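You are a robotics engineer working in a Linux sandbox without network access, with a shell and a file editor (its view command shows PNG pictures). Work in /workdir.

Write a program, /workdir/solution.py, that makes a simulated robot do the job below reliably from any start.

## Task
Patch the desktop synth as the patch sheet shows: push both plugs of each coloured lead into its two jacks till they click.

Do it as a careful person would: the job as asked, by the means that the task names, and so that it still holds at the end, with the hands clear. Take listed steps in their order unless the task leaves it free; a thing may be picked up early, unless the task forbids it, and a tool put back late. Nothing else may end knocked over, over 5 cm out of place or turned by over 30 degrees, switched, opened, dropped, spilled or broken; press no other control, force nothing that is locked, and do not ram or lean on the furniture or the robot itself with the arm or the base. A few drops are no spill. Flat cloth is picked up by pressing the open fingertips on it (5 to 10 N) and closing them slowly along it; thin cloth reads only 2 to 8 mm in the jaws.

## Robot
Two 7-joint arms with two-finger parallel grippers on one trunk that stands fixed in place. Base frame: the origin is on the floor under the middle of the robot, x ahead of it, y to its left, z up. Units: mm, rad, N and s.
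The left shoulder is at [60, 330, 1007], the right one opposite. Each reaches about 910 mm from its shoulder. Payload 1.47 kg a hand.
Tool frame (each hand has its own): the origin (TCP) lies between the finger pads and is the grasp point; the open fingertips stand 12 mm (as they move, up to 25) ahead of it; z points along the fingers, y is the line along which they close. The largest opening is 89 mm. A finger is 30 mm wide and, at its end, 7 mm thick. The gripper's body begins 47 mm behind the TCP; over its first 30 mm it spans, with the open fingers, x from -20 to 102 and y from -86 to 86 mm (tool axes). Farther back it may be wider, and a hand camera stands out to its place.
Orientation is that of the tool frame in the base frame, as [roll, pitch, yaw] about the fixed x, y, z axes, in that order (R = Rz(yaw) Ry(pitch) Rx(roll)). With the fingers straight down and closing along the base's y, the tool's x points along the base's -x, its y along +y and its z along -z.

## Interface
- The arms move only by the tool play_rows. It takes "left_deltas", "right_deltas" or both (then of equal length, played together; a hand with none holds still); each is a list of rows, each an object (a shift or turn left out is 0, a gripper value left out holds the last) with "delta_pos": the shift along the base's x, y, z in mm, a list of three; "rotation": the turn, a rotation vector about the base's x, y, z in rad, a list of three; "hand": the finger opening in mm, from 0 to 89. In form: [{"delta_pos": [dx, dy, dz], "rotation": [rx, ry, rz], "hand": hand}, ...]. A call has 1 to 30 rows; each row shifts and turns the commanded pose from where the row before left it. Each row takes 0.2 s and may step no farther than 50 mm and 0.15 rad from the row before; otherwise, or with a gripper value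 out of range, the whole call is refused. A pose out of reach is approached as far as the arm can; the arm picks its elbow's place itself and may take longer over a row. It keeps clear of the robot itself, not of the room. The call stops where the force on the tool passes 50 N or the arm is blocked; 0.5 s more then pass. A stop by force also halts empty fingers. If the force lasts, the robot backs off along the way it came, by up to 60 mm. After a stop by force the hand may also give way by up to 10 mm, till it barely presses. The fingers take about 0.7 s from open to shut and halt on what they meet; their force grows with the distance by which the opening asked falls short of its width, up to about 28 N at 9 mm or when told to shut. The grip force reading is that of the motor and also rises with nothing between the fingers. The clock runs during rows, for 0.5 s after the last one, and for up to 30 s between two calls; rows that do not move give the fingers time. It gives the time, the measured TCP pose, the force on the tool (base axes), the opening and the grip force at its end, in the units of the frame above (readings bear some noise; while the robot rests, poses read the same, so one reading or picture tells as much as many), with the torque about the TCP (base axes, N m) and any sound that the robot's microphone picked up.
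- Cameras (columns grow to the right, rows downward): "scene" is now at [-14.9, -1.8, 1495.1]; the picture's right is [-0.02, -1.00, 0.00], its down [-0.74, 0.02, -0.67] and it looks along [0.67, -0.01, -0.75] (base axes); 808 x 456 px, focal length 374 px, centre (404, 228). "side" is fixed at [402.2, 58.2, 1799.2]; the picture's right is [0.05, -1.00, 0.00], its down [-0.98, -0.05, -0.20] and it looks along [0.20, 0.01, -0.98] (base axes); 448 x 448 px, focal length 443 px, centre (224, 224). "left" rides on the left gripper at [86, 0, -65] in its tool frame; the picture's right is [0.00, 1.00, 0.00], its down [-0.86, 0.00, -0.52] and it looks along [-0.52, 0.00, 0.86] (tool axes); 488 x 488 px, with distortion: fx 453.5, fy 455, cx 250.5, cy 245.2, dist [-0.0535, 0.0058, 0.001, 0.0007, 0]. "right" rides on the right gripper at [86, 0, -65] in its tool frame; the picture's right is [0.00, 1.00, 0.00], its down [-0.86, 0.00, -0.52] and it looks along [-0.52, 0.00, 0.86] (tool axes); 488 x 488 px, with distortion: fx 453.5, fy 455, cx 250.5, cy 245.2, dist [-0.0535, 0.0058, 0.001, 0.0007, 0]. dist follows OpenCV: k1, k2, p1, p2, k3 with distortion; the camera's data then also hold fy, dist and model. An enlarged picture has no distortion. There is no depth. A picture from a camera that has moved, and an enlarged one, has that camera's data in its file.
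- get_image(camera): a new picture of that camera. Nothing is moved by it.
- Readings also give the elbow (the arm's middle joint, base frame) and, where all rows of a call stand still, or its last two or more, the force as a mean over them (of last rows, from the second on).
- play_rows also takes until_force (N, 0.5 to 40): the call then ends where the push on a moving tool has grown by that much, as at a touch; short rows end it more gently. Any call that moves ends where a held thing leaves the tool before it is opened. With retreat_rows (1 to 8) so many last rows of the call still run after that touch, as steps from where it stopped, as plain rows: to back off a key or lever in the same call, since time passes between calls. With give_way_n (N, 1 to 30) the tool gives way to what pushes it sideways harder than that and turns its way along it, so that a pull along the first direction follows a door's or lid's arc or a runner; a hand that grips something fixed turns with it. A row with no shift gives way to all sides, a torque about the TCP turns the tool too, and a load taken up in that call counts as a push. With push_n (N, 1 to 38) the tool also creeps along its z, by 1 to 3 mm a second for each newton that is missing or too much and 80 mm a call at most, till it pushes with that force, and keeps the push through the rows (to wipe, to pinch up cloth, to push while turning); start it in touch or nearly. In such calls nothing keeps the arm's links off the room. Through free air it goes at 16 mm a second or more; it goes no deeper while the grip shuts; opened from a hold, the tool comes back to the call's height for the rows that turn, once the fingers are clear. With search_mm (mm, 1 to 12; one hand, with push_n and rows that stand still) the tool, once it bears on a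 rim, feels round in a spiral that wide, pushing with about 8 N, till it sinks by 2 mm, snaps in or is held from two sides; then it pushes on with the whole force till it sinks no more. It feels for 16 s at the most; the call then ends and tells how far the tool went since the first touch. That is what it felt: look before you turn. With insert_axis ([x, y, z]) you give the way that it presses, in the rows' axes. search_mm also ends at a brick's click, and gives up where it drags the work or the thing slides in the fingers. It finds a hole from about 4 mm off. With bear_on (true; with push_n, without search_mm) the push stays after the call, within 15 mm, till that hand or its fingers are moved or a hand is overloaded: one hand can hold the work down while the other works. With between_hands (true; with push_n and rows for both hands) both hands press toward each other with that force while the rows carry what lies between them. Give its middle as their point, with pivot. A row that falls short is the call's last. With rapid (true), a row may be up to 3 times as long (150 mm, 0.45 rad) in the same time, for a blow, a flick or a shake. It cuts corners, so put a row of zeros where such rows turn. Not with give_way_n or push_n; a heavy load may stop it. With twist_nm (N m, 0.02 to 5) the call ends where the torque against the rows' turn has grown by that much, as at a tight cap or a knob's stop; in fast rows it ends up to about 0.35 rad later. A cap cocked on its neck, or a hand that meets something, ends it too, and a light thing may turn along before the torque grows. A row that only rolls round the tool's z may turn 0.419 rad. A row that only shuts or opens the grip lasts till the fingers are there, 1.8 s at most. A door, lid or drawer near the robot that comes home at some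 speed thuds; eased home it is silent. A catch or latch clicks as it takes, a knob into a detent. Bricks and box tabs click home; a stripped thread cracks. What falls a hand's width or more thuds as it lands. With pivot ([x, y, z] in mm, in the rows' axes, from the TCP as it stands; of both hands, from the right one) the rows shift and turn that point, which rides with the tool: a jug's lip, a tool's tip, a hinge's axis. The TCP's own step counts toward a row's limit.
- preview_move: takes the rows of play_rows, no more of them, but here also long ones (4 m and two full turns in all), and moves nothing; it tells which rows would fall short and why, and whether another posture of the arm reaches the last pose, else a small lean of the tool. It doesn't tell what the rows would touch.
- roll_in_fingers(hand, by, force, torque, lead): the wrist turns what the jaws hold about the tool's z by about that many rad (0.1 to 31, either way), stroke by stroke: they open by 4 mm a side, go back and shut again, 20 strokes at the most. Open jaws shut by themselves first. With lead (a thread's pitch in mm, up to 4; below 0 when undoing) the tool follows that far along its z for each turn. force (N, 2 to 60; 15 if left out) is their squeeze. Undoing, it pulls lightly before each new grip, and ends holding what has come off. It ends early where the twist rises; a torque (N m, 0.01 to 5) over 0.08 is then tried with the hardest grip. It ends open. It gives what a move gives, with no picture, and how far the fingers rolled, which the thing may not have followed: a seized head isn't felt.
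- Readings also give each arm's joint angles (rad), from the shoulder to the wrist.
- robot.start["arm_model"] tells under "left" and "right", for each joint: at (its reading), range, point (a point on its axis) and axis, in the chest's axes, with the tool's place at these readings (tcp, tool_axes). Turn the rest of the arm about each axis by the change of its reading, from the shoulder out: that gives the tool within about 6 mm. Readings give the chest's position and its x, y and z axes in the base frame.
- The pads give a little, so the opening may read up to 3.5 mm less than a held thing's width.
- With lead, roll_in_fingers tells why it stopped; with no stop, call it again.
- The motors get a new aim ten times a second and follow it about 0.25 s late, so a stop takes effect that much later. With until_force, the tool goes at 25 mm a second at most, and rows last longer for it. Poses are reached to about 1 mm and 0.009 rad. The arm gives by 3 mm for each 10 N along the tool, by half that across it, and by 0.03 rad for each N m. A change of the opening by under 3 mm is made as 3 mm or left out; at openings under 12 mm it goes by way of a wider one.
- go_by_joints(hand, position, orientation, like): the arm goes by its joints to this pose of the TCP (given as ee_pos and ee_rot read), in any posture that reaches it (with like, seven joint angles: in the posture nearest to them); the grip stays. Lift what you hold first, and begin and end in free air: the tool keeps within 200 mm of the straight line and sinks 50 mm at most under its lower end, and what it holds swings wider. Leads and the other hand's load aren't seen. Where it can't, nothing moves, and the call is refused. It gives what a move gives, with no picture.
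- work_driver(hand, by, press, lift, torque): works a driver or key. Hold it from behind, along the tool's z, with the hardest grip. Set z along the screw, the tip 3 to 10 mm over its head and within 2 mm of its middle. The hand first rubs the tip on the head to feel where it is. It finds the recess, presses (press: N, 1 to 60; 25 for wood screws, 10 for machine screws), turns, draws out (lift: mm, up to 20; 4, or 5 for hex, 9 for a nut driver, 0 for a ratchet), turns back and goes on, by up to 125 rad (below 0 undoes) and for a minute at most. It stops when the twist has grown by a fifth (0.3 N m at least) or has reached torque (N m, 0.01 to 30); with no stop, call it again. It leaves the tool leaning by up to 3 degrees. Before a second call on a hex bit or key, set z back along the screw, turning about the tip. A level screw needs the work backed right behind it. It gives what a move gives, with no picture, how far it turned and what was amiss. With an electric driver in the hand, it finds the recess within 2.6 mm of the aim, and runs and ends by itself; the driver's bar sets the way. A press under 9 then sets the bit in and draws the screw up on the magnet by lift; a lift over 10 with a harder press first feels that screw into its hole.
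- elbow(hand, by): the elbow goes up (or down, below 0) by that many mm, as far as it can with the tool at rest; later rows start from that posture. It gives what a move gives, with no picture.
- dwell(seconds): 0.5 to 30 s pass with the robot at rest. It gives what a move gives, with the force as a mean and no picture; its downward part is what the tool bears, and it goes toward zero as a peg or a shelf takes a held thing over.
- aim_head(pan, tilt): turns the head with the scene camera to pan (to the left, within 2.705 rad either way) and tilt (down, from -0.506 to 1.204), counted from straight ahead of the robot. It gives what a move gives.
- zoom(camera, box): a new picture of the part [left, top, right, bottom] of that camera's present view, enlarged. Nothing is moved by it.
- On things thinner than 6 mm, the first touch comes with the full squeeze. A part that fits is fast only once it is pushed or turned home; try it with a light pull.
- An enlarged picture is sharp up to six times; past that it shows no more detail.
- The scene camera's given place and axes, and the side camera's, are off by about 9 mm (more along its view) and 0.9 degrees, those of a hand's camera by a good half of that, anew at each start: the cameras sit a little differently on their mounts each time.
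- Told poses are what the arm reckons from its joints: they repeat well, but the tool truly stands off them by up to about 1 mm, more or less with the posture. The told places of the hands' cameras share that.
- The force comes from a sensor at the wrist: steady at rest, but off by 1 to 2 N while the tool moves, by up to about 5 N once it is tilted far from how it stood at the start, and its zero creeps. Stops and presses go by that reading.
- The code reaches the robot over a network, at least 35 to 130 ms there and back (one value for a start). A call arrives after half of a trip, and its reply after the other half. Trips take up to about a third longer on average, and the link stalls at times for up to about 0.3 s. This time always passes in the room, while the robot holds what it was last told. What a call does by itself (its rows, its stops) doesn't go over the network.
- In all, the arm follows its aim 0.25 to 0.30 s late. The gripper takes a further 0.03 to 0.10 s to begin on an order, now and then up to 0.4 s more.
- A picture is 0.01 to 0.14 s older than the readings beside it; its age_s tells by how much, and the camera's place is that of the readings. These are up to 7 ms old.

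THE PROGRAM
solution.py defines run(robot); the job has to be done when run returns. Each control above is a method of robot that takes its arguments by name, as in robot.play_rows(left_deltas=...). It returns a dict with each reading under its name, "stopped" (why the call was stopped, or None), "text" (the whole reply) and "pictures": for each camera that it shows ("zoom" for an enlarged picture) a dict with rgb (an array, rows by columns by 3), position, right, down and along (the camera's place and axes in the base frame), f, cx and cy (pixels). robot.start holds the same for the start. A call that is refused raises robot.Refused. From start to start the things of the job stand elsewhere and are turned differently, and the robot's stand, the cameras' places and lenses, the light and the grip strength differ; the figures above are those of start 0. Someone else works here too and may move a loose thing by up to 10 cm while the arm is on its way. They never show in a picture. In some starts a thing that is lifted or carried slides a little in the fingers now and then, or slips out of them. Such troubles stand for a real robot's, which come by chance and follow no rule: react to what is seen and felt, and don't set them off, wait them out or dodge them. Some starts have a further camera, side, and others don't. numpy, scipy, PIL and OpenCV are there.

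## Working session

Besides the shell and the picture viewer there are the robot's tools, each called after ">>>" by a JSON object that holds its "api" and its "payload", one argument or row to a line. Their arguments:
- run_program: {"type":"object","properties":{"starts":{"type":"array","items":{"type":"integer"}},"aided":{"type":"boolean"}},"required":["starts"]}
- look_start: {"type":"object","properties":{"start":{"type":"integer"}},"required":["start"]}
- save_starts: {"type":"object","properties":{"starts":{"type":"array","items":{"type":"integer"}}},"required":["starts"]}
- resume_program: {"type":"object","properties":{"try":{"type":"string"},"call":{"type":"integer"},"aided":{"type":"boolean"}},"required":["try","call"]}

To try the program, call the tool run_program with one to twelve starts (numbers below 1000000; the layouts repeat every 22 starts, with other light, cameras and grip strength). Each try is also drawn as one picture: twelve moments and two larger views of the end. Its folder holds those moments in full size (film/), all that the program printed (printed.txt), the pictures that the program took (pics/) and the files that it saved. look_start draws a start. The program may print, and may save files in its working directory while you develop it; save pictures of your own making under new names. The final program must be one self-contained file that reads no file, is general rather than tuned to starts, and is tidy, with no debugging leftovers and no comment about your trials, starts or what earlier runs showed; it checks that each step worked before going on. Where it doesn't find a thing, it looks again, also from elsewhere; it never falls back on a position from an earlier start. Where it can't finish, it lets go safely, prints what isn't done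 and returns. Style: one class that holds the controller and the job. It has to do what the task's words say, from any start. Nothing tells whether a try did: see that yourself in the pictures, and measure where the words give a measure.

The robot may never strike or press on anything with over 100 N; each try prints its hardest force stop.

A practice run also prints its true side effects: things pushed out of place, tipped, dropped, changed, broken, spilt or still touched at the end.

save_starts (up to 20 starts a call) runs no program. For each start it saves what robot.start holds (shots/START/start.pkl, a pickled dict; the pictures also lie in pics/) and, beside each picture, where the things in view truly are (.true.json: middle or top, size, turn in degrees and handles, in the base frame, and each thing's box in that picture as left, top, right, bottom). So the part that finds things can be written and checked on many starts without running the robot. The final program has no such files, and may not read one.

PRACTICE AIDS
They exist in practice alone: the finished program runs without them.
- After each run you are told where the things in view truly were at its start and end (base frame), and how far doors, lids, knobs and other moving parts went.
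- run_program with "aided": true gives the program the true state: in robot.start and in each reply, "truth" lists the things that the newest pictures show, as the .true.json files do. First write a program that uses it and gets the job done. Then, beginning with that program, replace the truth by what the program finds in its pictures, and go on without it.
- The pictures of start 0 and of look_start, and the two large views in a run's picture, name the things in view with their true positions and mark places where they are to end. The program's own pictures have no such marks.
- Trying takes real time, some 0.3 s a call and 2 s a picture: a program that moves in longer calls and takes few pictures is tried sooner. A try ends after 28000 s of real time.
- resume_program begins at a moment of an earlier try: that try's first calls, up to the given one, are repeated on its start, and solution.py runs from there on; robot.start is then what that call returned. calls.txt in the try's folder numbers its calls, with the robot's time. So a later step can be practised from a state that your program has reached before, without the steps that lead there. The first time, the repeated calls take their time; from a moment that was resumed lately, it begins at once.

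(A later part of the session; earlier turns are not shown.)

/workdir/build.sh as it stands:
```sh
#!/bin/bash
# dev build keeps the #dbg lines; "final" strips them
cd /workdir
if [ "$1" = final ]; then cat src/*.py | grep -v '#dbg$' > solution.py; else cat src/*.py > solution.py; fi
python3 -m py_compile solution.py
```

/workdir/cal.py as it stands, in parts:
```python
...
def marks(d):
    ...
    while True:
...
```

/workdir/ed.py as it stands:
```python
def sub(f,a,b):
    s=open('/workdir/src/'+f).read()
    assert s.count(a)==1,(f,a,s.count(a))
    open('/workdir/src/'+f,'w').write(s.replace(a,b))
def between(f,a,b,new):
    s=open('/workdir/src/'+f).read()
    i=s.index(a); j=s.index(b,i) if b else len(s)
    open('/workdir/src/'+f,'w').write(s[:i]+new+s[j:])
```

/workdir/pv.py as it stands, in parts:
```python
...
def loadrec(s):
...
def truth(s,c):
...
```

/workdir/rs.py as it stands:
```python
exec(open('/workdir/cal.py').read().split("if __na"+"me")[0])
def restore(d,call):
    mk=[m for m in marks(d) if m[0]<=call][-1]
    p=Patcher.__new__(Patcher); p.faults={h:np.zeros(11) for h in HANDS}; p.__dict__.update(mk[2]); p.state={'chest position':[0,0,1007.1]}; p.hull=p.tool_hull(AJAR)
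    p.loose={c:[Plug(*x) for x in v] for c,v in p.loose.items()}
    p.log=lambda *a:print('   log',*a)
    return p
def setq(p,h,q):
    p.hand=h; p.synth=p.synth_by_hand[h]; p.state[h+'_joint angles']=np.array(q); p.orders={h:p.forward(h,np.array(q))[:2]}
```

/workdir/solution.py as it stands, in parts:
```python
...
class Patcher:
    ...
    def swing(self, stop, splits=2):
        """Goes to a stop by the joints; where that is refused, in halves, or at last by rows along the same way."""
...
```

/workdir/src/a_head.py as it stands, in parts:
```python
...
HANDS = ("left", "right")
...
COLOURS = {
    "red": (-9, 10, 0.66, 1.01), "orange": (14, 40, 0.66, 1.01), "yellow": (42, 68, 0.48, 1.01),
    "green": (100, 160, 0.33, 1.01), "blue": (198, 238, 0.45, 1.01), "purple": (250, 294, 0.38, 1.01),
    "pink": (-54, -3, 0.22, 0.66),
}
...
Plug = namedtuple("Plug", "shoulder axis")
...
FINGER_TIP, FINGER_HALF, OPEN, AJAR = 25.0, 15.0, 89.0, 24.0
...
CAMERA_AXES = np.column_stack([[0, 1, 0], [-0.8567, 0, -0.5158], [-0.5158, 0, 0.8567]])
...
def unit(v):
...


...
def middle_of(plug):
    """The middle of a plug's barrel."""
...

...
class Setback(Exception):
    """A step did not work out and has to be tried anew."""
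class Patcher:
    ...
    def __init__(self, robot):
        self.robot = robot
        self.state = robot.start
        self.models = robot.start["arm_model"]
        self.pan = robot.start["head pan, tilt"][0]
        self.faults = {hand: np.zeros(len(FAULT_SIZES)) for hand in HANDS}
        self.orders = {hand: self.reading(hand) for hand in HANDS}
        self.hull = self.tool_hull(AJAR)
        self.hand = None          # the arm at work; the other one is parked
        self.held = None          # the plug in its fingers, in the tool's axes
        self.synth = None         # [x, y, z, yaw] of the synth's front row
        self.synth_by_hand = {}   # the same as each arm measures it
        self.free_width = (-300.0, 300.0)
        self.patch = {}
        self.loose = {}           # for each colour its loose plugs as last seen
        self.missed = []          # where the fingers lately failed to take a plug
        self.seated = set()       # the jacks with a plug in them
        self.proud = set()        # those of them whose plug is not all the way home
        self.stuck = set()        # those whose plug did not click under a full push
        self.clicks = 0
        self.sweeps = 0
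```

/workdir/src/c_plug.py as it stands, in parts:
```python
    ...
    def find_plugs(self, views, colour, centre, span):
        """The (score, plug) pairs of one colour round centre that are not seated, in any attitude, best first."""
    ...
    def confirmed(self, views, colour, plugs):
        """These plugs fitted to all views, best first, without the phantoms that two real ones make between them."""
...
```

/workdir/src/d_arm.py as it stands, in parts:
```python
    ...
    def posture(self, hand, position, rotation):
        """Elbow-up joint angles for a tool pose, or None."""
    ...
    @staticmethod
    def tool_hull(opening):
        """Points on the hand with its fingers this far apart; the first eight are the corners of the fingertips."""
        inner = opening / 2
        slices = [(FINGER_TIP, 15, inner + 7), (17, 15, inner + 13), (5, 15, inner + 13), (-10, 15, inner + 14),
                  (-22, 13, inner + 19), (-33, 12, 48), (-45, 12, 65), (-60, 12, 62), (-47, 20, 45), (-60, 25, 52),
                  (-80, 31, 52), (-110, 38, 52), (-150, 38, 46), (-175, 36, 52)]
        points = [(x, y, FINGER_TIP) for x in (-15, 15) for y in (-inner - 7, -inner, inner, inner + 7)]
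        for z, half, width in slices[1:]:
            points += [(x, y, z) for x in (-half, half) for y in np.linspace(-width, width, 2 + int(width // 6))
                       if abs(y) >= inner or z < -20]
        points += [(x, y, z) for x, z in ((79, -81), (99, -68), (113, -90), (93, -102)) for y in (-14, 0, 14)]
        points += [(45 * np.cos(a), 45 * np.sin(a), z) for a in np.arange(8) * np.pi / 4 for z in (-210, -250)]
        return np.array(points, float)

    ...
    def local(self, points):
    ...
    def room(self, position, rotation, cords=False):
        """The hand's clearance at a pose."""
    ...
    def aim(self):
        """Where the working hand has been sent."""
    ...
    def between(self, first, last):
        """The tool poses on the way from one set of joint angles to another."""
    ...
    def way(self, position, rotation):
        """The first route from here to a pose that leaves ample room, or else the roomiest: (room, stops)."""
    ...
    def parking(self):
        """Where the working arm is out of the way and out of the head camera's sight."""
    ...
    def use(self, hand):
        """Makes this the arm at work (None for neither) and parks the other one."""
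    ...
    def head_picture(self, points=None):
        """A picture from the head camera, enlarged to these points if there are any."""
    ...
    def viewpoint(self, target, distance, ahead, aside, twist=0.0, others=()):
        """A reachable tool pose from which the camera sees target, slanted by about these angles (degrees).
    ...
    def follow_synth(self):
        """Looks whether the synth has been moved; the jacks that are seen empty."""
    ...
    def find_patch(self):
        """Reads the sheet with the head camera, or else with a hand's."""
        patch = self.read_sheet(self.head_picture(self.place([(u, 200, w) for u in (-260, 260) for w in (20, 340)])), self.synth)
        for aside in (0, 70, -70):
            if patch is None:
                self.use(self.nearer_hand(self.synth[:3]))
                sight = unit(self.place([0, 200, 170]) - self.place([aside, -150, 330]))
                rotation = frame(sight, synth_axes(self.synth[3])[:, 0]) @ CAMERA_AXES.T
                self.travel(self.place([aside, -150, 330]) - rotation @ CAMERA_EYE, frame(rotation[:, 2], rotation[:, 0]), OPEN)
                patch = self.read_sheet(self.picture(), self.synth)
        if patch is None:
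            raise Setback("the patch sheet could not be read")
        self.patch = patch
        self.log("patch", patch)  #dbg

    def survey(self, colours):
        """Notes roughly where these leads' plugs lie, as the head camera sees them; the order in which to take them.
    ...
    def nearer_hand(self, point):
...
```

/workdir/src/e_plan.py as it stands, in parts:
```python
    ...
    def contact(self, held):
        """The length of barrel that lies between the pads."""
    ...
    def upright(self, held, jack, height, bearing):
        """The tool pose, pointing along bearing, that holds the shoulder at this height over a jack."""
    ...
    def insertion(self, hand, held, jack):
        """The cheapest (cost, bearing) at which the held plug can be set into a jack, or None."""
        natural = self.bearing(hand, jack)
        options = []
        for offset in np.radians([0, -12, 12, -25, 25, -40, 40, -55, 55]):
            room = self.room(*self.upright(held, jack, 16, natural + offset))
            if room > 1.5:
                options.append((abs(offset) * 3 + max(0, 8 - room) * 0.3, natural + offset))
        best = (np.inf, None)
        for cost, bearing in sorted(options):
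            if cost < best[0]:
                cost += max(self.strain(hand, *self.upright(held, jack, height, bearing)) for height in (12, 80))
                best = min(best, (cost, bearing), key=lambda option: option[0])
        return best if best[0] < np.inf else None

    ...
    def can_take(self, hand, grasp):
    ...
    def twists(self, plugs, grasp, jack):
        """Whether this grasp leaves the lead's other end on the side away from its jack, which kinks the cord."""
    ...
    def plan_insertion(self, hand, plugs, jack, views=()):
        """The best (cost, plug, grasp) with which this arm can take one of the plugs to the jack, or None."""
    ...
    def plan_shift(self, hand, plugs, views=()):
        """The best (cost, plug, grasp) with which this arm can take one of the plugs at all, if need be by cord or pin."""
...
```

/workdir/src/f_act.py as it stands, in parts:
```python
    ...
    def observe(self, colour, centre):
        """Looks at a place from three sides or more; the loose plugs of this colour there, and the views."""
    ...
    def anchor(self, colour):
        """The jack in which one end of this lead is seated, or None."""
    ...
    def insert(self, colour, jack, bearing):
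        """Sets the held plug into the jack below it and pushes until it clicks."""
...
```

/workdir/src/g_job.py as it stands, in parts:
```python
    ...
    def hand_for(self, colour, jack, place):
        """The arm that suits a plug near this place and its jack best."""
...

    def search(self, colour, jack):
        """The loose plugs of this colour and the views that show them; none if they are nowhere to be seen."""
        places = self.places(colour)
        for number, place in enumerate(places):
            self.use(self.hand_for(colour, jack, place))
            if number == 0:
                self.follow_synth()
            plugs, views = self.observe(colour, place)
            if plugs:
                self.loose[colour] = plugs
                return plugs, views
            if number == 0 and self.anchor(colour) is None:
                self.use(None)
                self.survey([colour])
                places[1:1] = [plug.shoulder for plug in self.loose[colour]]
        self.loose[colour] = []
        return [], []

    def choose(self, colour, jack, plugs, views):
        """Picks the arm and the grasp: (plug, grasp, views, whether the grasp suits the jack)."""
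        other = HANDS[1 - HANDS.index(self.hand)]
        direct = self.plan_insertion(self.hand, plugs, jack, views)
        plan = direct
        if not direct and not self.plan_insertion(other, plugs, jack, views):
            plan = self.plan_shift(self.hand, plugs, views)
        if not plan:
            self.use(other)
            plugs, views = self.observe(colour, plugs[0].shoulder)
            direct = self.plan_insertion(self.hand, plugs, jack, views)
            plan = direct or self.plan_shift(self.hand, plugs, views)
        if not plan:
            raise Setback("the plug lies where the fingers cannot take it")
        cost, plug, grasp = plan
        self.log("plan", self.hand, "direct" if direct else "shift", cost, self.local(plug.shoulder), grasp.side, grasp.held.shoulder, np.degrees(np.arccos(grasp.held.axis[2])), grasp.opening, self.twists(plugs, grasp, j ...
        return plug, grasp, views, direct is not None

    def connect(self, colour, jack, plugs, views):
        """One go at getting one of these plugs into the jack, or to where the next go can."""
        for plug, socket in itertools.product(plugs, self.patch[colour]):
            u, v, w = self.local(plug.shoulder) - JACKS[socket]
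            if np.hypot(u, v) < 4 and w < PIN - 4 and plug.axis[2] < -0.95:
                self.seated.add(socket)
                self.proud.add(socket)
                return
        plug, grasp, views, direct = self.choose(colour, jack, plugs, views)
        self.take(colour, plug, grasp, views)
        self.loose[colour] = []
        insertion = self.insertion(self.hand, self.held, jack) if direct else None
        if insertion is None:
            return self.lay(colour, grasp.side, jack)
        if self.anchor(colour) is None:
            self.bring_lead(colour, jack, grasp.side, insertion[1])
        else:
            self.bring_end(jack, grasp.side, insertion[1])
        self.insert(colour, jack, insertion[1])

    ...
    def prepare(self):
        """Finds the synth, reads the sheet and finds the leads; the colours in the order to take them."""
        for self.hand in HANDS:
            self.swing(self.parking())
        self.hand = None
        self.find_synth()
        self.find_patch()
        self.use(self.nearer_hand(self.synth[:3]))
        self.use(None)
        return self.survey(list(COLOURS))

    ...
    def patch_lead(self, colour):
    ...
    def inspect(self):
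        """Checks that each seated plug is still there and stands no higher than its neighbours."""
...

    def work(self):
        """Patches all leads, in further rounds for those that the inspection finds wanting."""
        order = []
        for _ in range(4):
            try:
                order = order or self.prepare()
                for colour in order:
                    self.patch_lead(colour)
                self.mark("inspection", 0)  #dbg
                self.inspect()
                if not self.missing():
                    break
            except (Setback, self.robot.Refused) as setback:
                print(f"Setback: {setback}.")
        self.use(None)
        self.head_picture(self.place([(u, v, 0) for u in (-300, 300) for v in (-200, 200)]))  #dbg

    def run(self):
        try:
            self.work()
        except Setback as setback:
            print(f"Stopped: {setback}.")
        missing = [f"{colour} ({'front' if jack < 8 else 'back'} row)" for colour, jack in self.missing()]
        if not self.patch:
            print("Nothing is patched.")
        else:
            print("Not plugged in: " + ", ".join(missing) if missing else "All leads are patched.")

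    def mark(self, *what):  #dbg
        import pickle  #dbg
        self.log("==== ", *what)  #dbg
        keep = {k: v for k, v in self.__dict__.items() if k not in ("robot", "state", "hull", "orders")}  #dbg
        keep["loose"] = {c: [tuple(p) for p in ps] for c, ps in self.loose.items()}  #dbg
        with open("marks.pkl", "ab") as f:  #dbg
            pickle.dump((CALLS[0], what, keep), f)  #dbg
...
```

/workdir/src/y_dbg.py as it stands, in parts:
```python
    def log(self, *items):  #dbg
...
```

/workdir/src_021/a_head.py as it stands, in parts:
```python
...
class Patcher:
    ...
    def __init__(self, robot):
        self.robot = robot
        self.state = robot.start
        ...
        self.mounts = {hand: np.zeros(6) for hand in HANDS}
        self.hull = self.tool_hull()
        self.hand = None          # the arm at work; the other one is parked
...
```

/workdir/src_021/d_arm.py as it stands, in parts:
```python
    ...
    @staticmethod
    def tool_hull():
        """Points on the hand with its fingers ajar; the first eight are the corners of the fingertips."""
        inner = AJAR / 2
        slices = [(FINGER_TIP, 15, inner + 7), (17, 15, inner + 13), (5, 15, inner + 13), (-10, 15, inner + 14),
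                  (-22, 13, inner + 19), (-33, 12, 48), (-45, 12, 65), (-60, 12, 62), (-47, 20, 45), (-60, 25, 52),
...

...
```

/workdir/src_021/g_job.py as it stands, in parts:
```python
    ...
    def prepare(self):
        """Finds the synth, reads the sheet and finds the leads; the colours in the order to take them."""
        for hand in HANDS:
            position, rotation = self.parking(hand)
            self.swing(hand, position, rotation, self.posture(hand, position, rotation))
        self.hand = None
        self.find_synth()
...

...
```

```bash
cd /workdir && cat > /tmp/edit8.py <<'EOF'
import sys,re; sys.path.insert(0,'/workdir')
from ed import *
sub('d_arm.py','''    def tool_hull(opening):
        """Points on the hand with its fingers this far apart; the first eight are the corners of the fingertips."""
        inner = opening / 2
''','''    def tool_hull():
        """Points on the hand with its fingers ajar; the first eight are the corners of the fingertips."""
        inner = AJAR / 2
''')
sub('a_head.py','self.tool_hull(AJAR)','self.tool_hull()')
between('e_plan.py','''        options = []
        for plug in plugs:
            options += [(cost, plug, grasp)''',None,'''        options = []
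        for plug, (extra, gaps) in itertools.product(plugs, ((0, (4, -1, -8, 12)), (1, (36, 46, -33)), (3, (56,)))):
            grasps = self.grasps(plug, (90, 78, 102, 65, 115, 50, 130), gaps, (False, True), views)
            options += [(cost + extra, plug, grasp) for cost, grasp in grasps[:100]]
        options.sort(key=lambda option: option[0])
        return next((option for option in options if self.can_take(hand, option[2])), None)

''')
between('g_job.py','''    def search(''','''    def connect(''','''    def search(self, colour, jack):
        """The loose plugs of this colour and the views that show them; none if they are nowhere to be seen."""
        places, checked = self.places(colour), set()
        for number, place in enumerate(places):
            self.use(self.hand_for(colour, jack, place))
            if self.hand not in checked:
                self.follow_synth()
                checked.add(self.hand)
            plugs, views = self.observe(colour, place)
            if plugs:
                self.loose[colour] = plugs
                return plugs, views
            if number == 0 and self.anchor(colour) is None:
                self.use(None)
                self.survey([colour])
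                places[1:1] = [plug.shoulder for plug in self.loose[colour]]
        self.loose[colour] = []
        return [], []

    def choose(self, colour, jack, plugs, views):
        """Picks the arm and the grasp: (plug, grasp, views, whether the grasp suits the jack)."""
        for swaps in range(3):
            other = HANDS[1 - HANDS.index(self.hand)]
            plan = direct = self.plan_insertion(self.hand, plugs, jack, views)
            swap = not direct and swaps == 0 and self.plan_insertion(other, plugs, jack, views)
            if not direct and not swap:
                plan = self.plan_shift(self.hand, plugs, views)
            if plan:
                _, plug, grasp = plan
                self.log("plan", self.hand, "direct" if direct else "shift", plan[0], self.local(plug.shoulder), grasp.side, grasp.held.shoulder, np.degrees(np.arccos(grasp.held.axis[2])), grasp.opening, self.twists(plugs, grasp, jack))  #dbg
                return plug, grasp, views, direct is not None
            if swaps == 2 or not (swap or self.plan_shift(other, plugs, views)):
                break
            self.use(other)
            self.follow_synth()
            plugs, views = self.observe(colour, middle_of(plugs[0]))
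        raise Setback("the plug lies where the fingers cannot take it")

''')
sub('g_job.py','''        self.use(self.nearer_hand(self.synth[:3]))
        self.use(None)
        return self.survey''','''        for hand in HANDS:
            self.use(hand)
        self.use(None)
        return self.survey''')
between('g_job.py','''    def work(''','''    def mark(''','''    def work(self):
        """Patches all leads, in further rounds for those that are found wanting; True if the last round was inspected."""
        order, inspected = [], False
        for _ in range(5):
            try:
                order, inspected = order or self.prepare(), False
                for colour in order:
                    self.patch_lead(colour)
                self.mark("inspection", 0)  #dbg
                self.inspect()
                inspected = True
                if not self.missing():
                    break
            except (Setback, self.robot.Refused) as setback:
                print(f"Setback: {setback}.")
        return inspected

    def run(self):
        inspected = self.work()
        try:
            self.use(None)
        except (Setback, self.robot.Refused) as setback:
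            print(f"The arm is not parked: {setback}.")
        self.head_picture(self.place([(u, v, 0) for u in (-300, 300) for v in (-200, 200)]))  #dbg
        missing = [f"{colour} ({'front' if jack < 8 else 'back'} row)" for colour, jack in self.missing()]
        if not self.patch:
            print("Nothing is patched.")
        elif missing:
            print("Not plugged in: " + ", ".join(missing) + ".")
        else:
            print("All leads are patched." if inspected else "All plugs have clicked, but they could not be inspected.")

''')
EOF
python3 /tmp/edit8.py; sed -i 's/p.tool_hull(AJAR)/p.tool_hull()/' rs.py; ./build.sh; cat > /tmp/g2.py <<'EOF'
exec(open("/workdir/rs.py").read())
p=restore('/workdir/runs/021_start9',511)
for h in HANDS:
  p.hand=h; p.synth=p.synth_by_hand[h]
  pl=Plug(p.place([207.4,-20.6,-33.6]),unit([-0.21,-0.57,-0.79]))
  t=time.time(); r=p.plan_shift(h,[pl]); print(h,p.plan_insertion(h,[pl],15),r and (r[0],r[2].held),time.time()-t)
def test(p,pose):
    t=time.time(); room,stops=p.way(*pose); print('  room',round(room),len(stops),[s.joints for s in stops],round(time.time()-t,2))
p=restore('/workdir/runs/021_start3',1082); setq(p,'left',[1.46,0.51,-0.71,2.42,0.85,-0.75,-0.34])
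t=p.place([-84,25,15]); oth=[]; Q=[]
for a in ((42,0),(35,25),(35,-25)):
    q=p.viewpoint(t,200,*a,others=oth); oth.append({'axes':q[1]@CAMERA_AXES}); Q.append(q)
for a in Q:
    for b in Q:
        if a is not b: setq(p,'left',p.posture('left',*a)); test(p,b)
print('start8'); p=restore('/workdir/runs/021_start8',86); setq(p,'right',[1.71,1.31,-1.71,2.76,-0.21,-1.08,1.29]); print(p.room(*p.aim(),cords=True)); test(p,p.viewpoint(p.place([0,35,0]),400,20,0)); test(p,p.parking()[:2])
print('slants')
for s in (2,9,8):
  p=restore(f'/workdir/runs/021_start{s}',min(m[0] for m in marks(f'/workdir/runs/021_start{s}'))); syn=marks(f'/workdir/runs/021_start{s}')[-1][2]['synth_by_hand']; p.synth_by_hand=syn
  for c,(f,b) in p.patch.items():
    h=p.hand_for(c,f,p.places(c)[0]); p.hand=h; r=p.plan_insertion(h,p.loose[c],f)
    if r:
        g=r[2]; ins=p.insertion(h,g.held,f); print(s,c,h,f,round(r[0],1),round(np.degrees(np.arccos(g.held.axis[2]))),p.contact(g.held),p.posture(h,*p.upright(g.held,f,12,ins[1])))
    else: print(s,c,h,None)
EOF
python3 /tmp/g2.py
```

```text
left None (np.float64(2.75), Plug(shoulder=array([-55.14,  -0.  ,  47.77]), axis=array([-0.91, -0.  ,  0.42]))) 2.012460708618164
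right None (np.float64(4.75), Plug(shoulder=array([-71.,   0.,  16.]), axis=array([-1.,  0., -0.]))) 2.082927703857422
  room 35 1 [array([ 1.4 ,  0.65, -0.66,  2.42,  0.78, -0.8 , -0.16])] 0.01
  room 29 1 [array([-1.01,  0.57,  0.88,  2.49, -0.9 , -0.71,  0.23])] 0.01
  room 35 1 [array([ 0.35,  0.3 ,  0.  ,  2.55, -0.  , -0.77, -0.  ])] 0.01
  room 26 2 [array([ 0.2 ,  0.26,  0.11,  2.46, -0.06, -0.76,  0.04]), array([-1.01,  0.57,  0.88,  2.49, -0.9 , -0.71,  0.23])] 0.11
  room 29 1 [array([ 0.35,  0.3 ,  0.  ,  2.55, -0.  , -0.77, -0.  ])] 0.01
  room 26 2 [array([ 0.2 ,  0.26,  0.11,  2.46, -0.06, -0.76,  0.04]), array([ 1.4 ,  0.65, -0.66,  2.42,  0.78, -0.8 , -0.16])] 0.08
start8
165.2845328744614
  room 27 2 [array([ 1.04,  0.18, -0.85,  2.62, -0.1 , -0.54,  0.64]), array([ 0.37, -0.24,  0.  ,  2.48,  0.  ,  0.01, -0.  ])] 0.03
  room 35 2 [array([ 0.51,  0.12, -0.85,  2.05, -0.11,  0.2 ,  0.65]), array([-0.7 , -0.36,  0.  ,  2.03, -0.  ,  1.47,  0.  ])] 0.06
slants
2 red right 2 0.8 79 26.0 [ 0.87  1.11 -0.14  1.69  0.51 -1.02 -0.06]
2 orange left 0 3.8 57 14.5 [ 0.75  0.68 -0.41  2.31  0.19 -0.74  0.25]
2 yellow right 1 0.0 72 18.0 [ 1.06  1.08 -0.33  1.66  0.59 -0.75  0.02]
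2 green left 5 0.3 72 14.5 [ 1.02  1.03 -0.35  1.8   0.63 -0.82  0.05]
2 blue left 3 0.5 65 17.5 [ 0.96  0.87 -0.4   2.07  0.44 -0.78  0.19]
2 purple left 7 0.0 72 18.0 [ 1.14  1.18 -0.43  1.49  0.84 -0.63 -0.08]
2 pink right 6 2.3 79 30.0 [ 1.02  1.16 -0.35  1.68  1.2  -0.96 -0.17]
9 red left None
9 orange left None
9 yellow left 1 3.0 79 25.0 [ 0.3   0.55  0.08  2.2  -1.25  1.54  2.78]
9 green left None
9 blue left None
9 purple left 7 0.2 72 18.0 [ 0.94  0.95 -0.5   2.19  0.9  -0.89  0.2 ]
9 pink left None
8 red right 2 2.6 79 25.0 [ 1.26  1.34 -0.55  1.4   1.68 -0.82 -0.45]
8 orange left 0 3.7 57 14.5 [ 0.88  0.72 -0.42  2.19  0.17 -0.66  0.27]
8 yellow right 1 0.2 72 18.0 [ 0.99  0.97 -0.31  1.92  0.58 -0.9   0.08]
8 green right 5 1.6 72 14.5 [ 0.97  0.91 -0.39  2.19  0.75 -0.98  0.17]
8 blue left 3 1.7 79 30.0 [ 0.86  1.08 -0.13  1.79  0.5  -1.08 -0.03]
8 purple right 7 1.3 72 18.0 [ 1.25  1.06 -0.7   2.18  1.09 -0.7   0.26]
8 pink right 6 2.9 79 24.5 [ 0.99  1.08 -0.36  1.97  1.17 -1.04  0.02]
```

```bash
cd /workdir && grep -h " plan \|====" runs/021_start9/log.txt | awk '/====/{c=$4" "$5} / plan /{printf "%s:%s/%s/%s  ", c,$4,$5,$6}'; echo; grep -c "plan .* shift" runs/021_start*/log.txt; cat > /tmp/g3.py <<'EOF'
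exec(open("/workdir/pv.py").read().split("if __na"+"me__==")[0])
P.log=lambda *a:None; P.patch={c:(0,8) for c in COLOURS}
for s in (4,5,7,8,9):
    for c,(h,syn,place,views) in loadrec(s).items():
        P.synth=syn; P.seated=set(); T=truth(s,c)
        found=[pl for sc,pl in P.find_plugs(views[:2],c,place,105) if sc>0.74]
        print(s,c,len(found),[(round(middle_of(pl)[2]-737,1),round(np.degrees(np.arcsin(pl.axis[2])))) for pl in P.confirmed(views,c,found)],end=' | ')
    print()
EOF
python3 /tmp/g3.py | sed 's/np.float64//g'
```

```text
yellow 1:left/direct/2.99  yellow 10:left/direct/2.67  purple 7:left/direct/0.67  purple 13:left/direct/1.21  green 5:left/direct/3.45  green 5:left/shift/0.32  green 5:left/shift/0.0  green 5:left/direct/3.91  green 12:left/direct/1.35  pink 6:left/shift/0.0  pink 6:left/direct/0.95  blue 3:left/shift/0.53  blue 3:left/direct/2.42  blue 14:left/direct/2.02  orange 0:left/direct/8.79  orange 9:left/direct/3.76  red 2:left/shift/0.9  red 2:left/direct/3.8  red 8:left/direct/3.93  pink 15:left/direct/3.48  
runs/021_start14/log.txt:2
runs/021_start2/log.txt:3
runs/021_start3/log.txt:3
runs/021_start4/log.txt:3
runs/021_start5/log.txt:1
runs/021_start7/log.txt:3
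runs/021_start8/log.txt:3
runs/021_start9/log.txt:5
4 purple 2 [((1.6), 0), ((1.6), 0)] | 4 green 2 [((1.0), 0), ((0.9), 0)] | 4 orange 2 [((1.8), 0), ((1.6), 0)] | 4 blue 3 [((0.7), 0), ((-0.2), 0)] | 4 yellow 2 [((2.1), 0), ((1.9), 0)] | 4 red 2 [((1.3), 0), ((1.3), 0)] | 4 pink 2 [((2.4), 0), ((3.2), 2)] | 
5 purple 2 [((0.2), 0), ((0.1), 0)] | 5 green 2 [((-1.1), 0), ((-1.3), 0)] | 5 orange 2 [((-0.8), 0), ((-1.1), 0)] | 5 blue 2 [((0.9), 0), ((0.6), 0)] | 5 yellow 3 [((1.0), 0), ((1.0), 0)] | 5 pink 2 [((1.1), 0), ((0.9), 0)] | 5 red 2 [((-0.1), 0), ((-0.2), 0)] | 
7 green 2 [((0.3), 0), ((0.4), 0)] | 7 orange 2 [((1.2), 0), ((1.0), 0)] | 7 blue 2 [((1.0), 0), ((0.8), 0)] | 7 purple 3 [((0.6), 0), ((0.1), 0)] | 7 red 2 [((0.2), 0), ((0.2), 0)] | 7 yellow 2 [((0.1), 0), ((0.2), 0)] | 7 pink 2 [((0.5), 0), ((0.4), 0)] | 
8 green 2 [((0.1), 0), ((0.0), 0)] | 8 orange 2 [((-0.7), 0), ((-1.1), 0)] | 8 blue 2 [((-0.6), 0), ((-0.7), 0)] | 8 purple 2 [((1.3), 0), ((1.1), 0)] | 8 yellow 2 [((1.3), 0), ((1.4), 0)] | 8 red 2 [((0.8), 0), ((0.1), 0)] | 8 pink 2 [((2.3), 0), ((1.9), 0)] | 
9 yellow 2 [((1.3), 0), ((1.3), 0)] | 9 purple 2 [((1.2), 0), ((1.2), 0)] | 9 green 2 [((0.7), 0), ((0.8), 0)] | 9 pink 2 [((0.1), 0), ((-0.1), 0)] | 9 blue 2 [((-0.1), 0), ((-0.1), 0)] | 9 orange 2 [((0.3), 0), ((0.3), 0)] | 9 red 2 [((1.0), 0), ((0.2), 0)] | 
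```

```bash
cd /workdir && python3 - <<'EOF'
from ed import *
sub('g_job.py','''        for self.hand in HANDS:
            self.swing(self.parking())
        self.hand = None
''','''        if self.synth is None:
            for hand in HANDS:
                self.hand = hand
                self.swing(self.parking())
            self.hand = None
        self.use(None)
''')
EOF
./build.sh; python3 - <<'EOF'
import ast,re
src=open('/workdir/solution.py').read(); t=ast.parse(src)
defs={n.name for n in ast.walk(t) if isinstance(n,ast.FunctionDef)}
attrs={n.attr for n in ast.walk(t) if isinstance(n,ast.Attribute) and isinstance(n.value,ast.Name) and n.value.id=='self'}
stored={n.attr for n in ast.walk(t) if isinstance(n,ast.Attribute) and isinstance(n.ctx,ast.Store)}
print('undefined',attrs-defs-stored); print('unused',[d for d in defs if len(re.findall(r'\b'+d+r'\b',src))<2])
sig={n.name:n for c in t.body if isinstance(c,ast.ClassDef) and c.name=='Patcher' for n in c.body if isinstance(n,ast.FunctionDef)}
for n in ast.walk(t):
    if isinstance(n,ast.Call) and isinstance(n.func,ast.Attribute) and isinstance(n.func.value,ast.Name) and n.func.value.id=='self' and n.func.attr in sig:
        f=sig[n.func.attr]; static=any(getattr(d,'id','')=='staticmethod' for d in f.decorator_list)
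        names=[a.arg for a in f.args.args][0 if static else 1:]; need=len(names)-len(f.args.defaults)
        if any(isinstance(a,ast.Starred) for a in n.args): continue
        k=len(n.args)+sum(kw.arg in names[:need] for kw in n.keywords)
        if k<need or (len(n.args)>len(names) and not f.args.vararg) or any(kw.arg and kw.arg not in names+[a.arg for a in f.args.kwonlyargs] and not f.args.kwarg for kw in n.keywords): print('BAD',n.lineno,n.func.attr)
EOF
```

```text
undefined {'__dict__'}
unused ['__getattr__']
```

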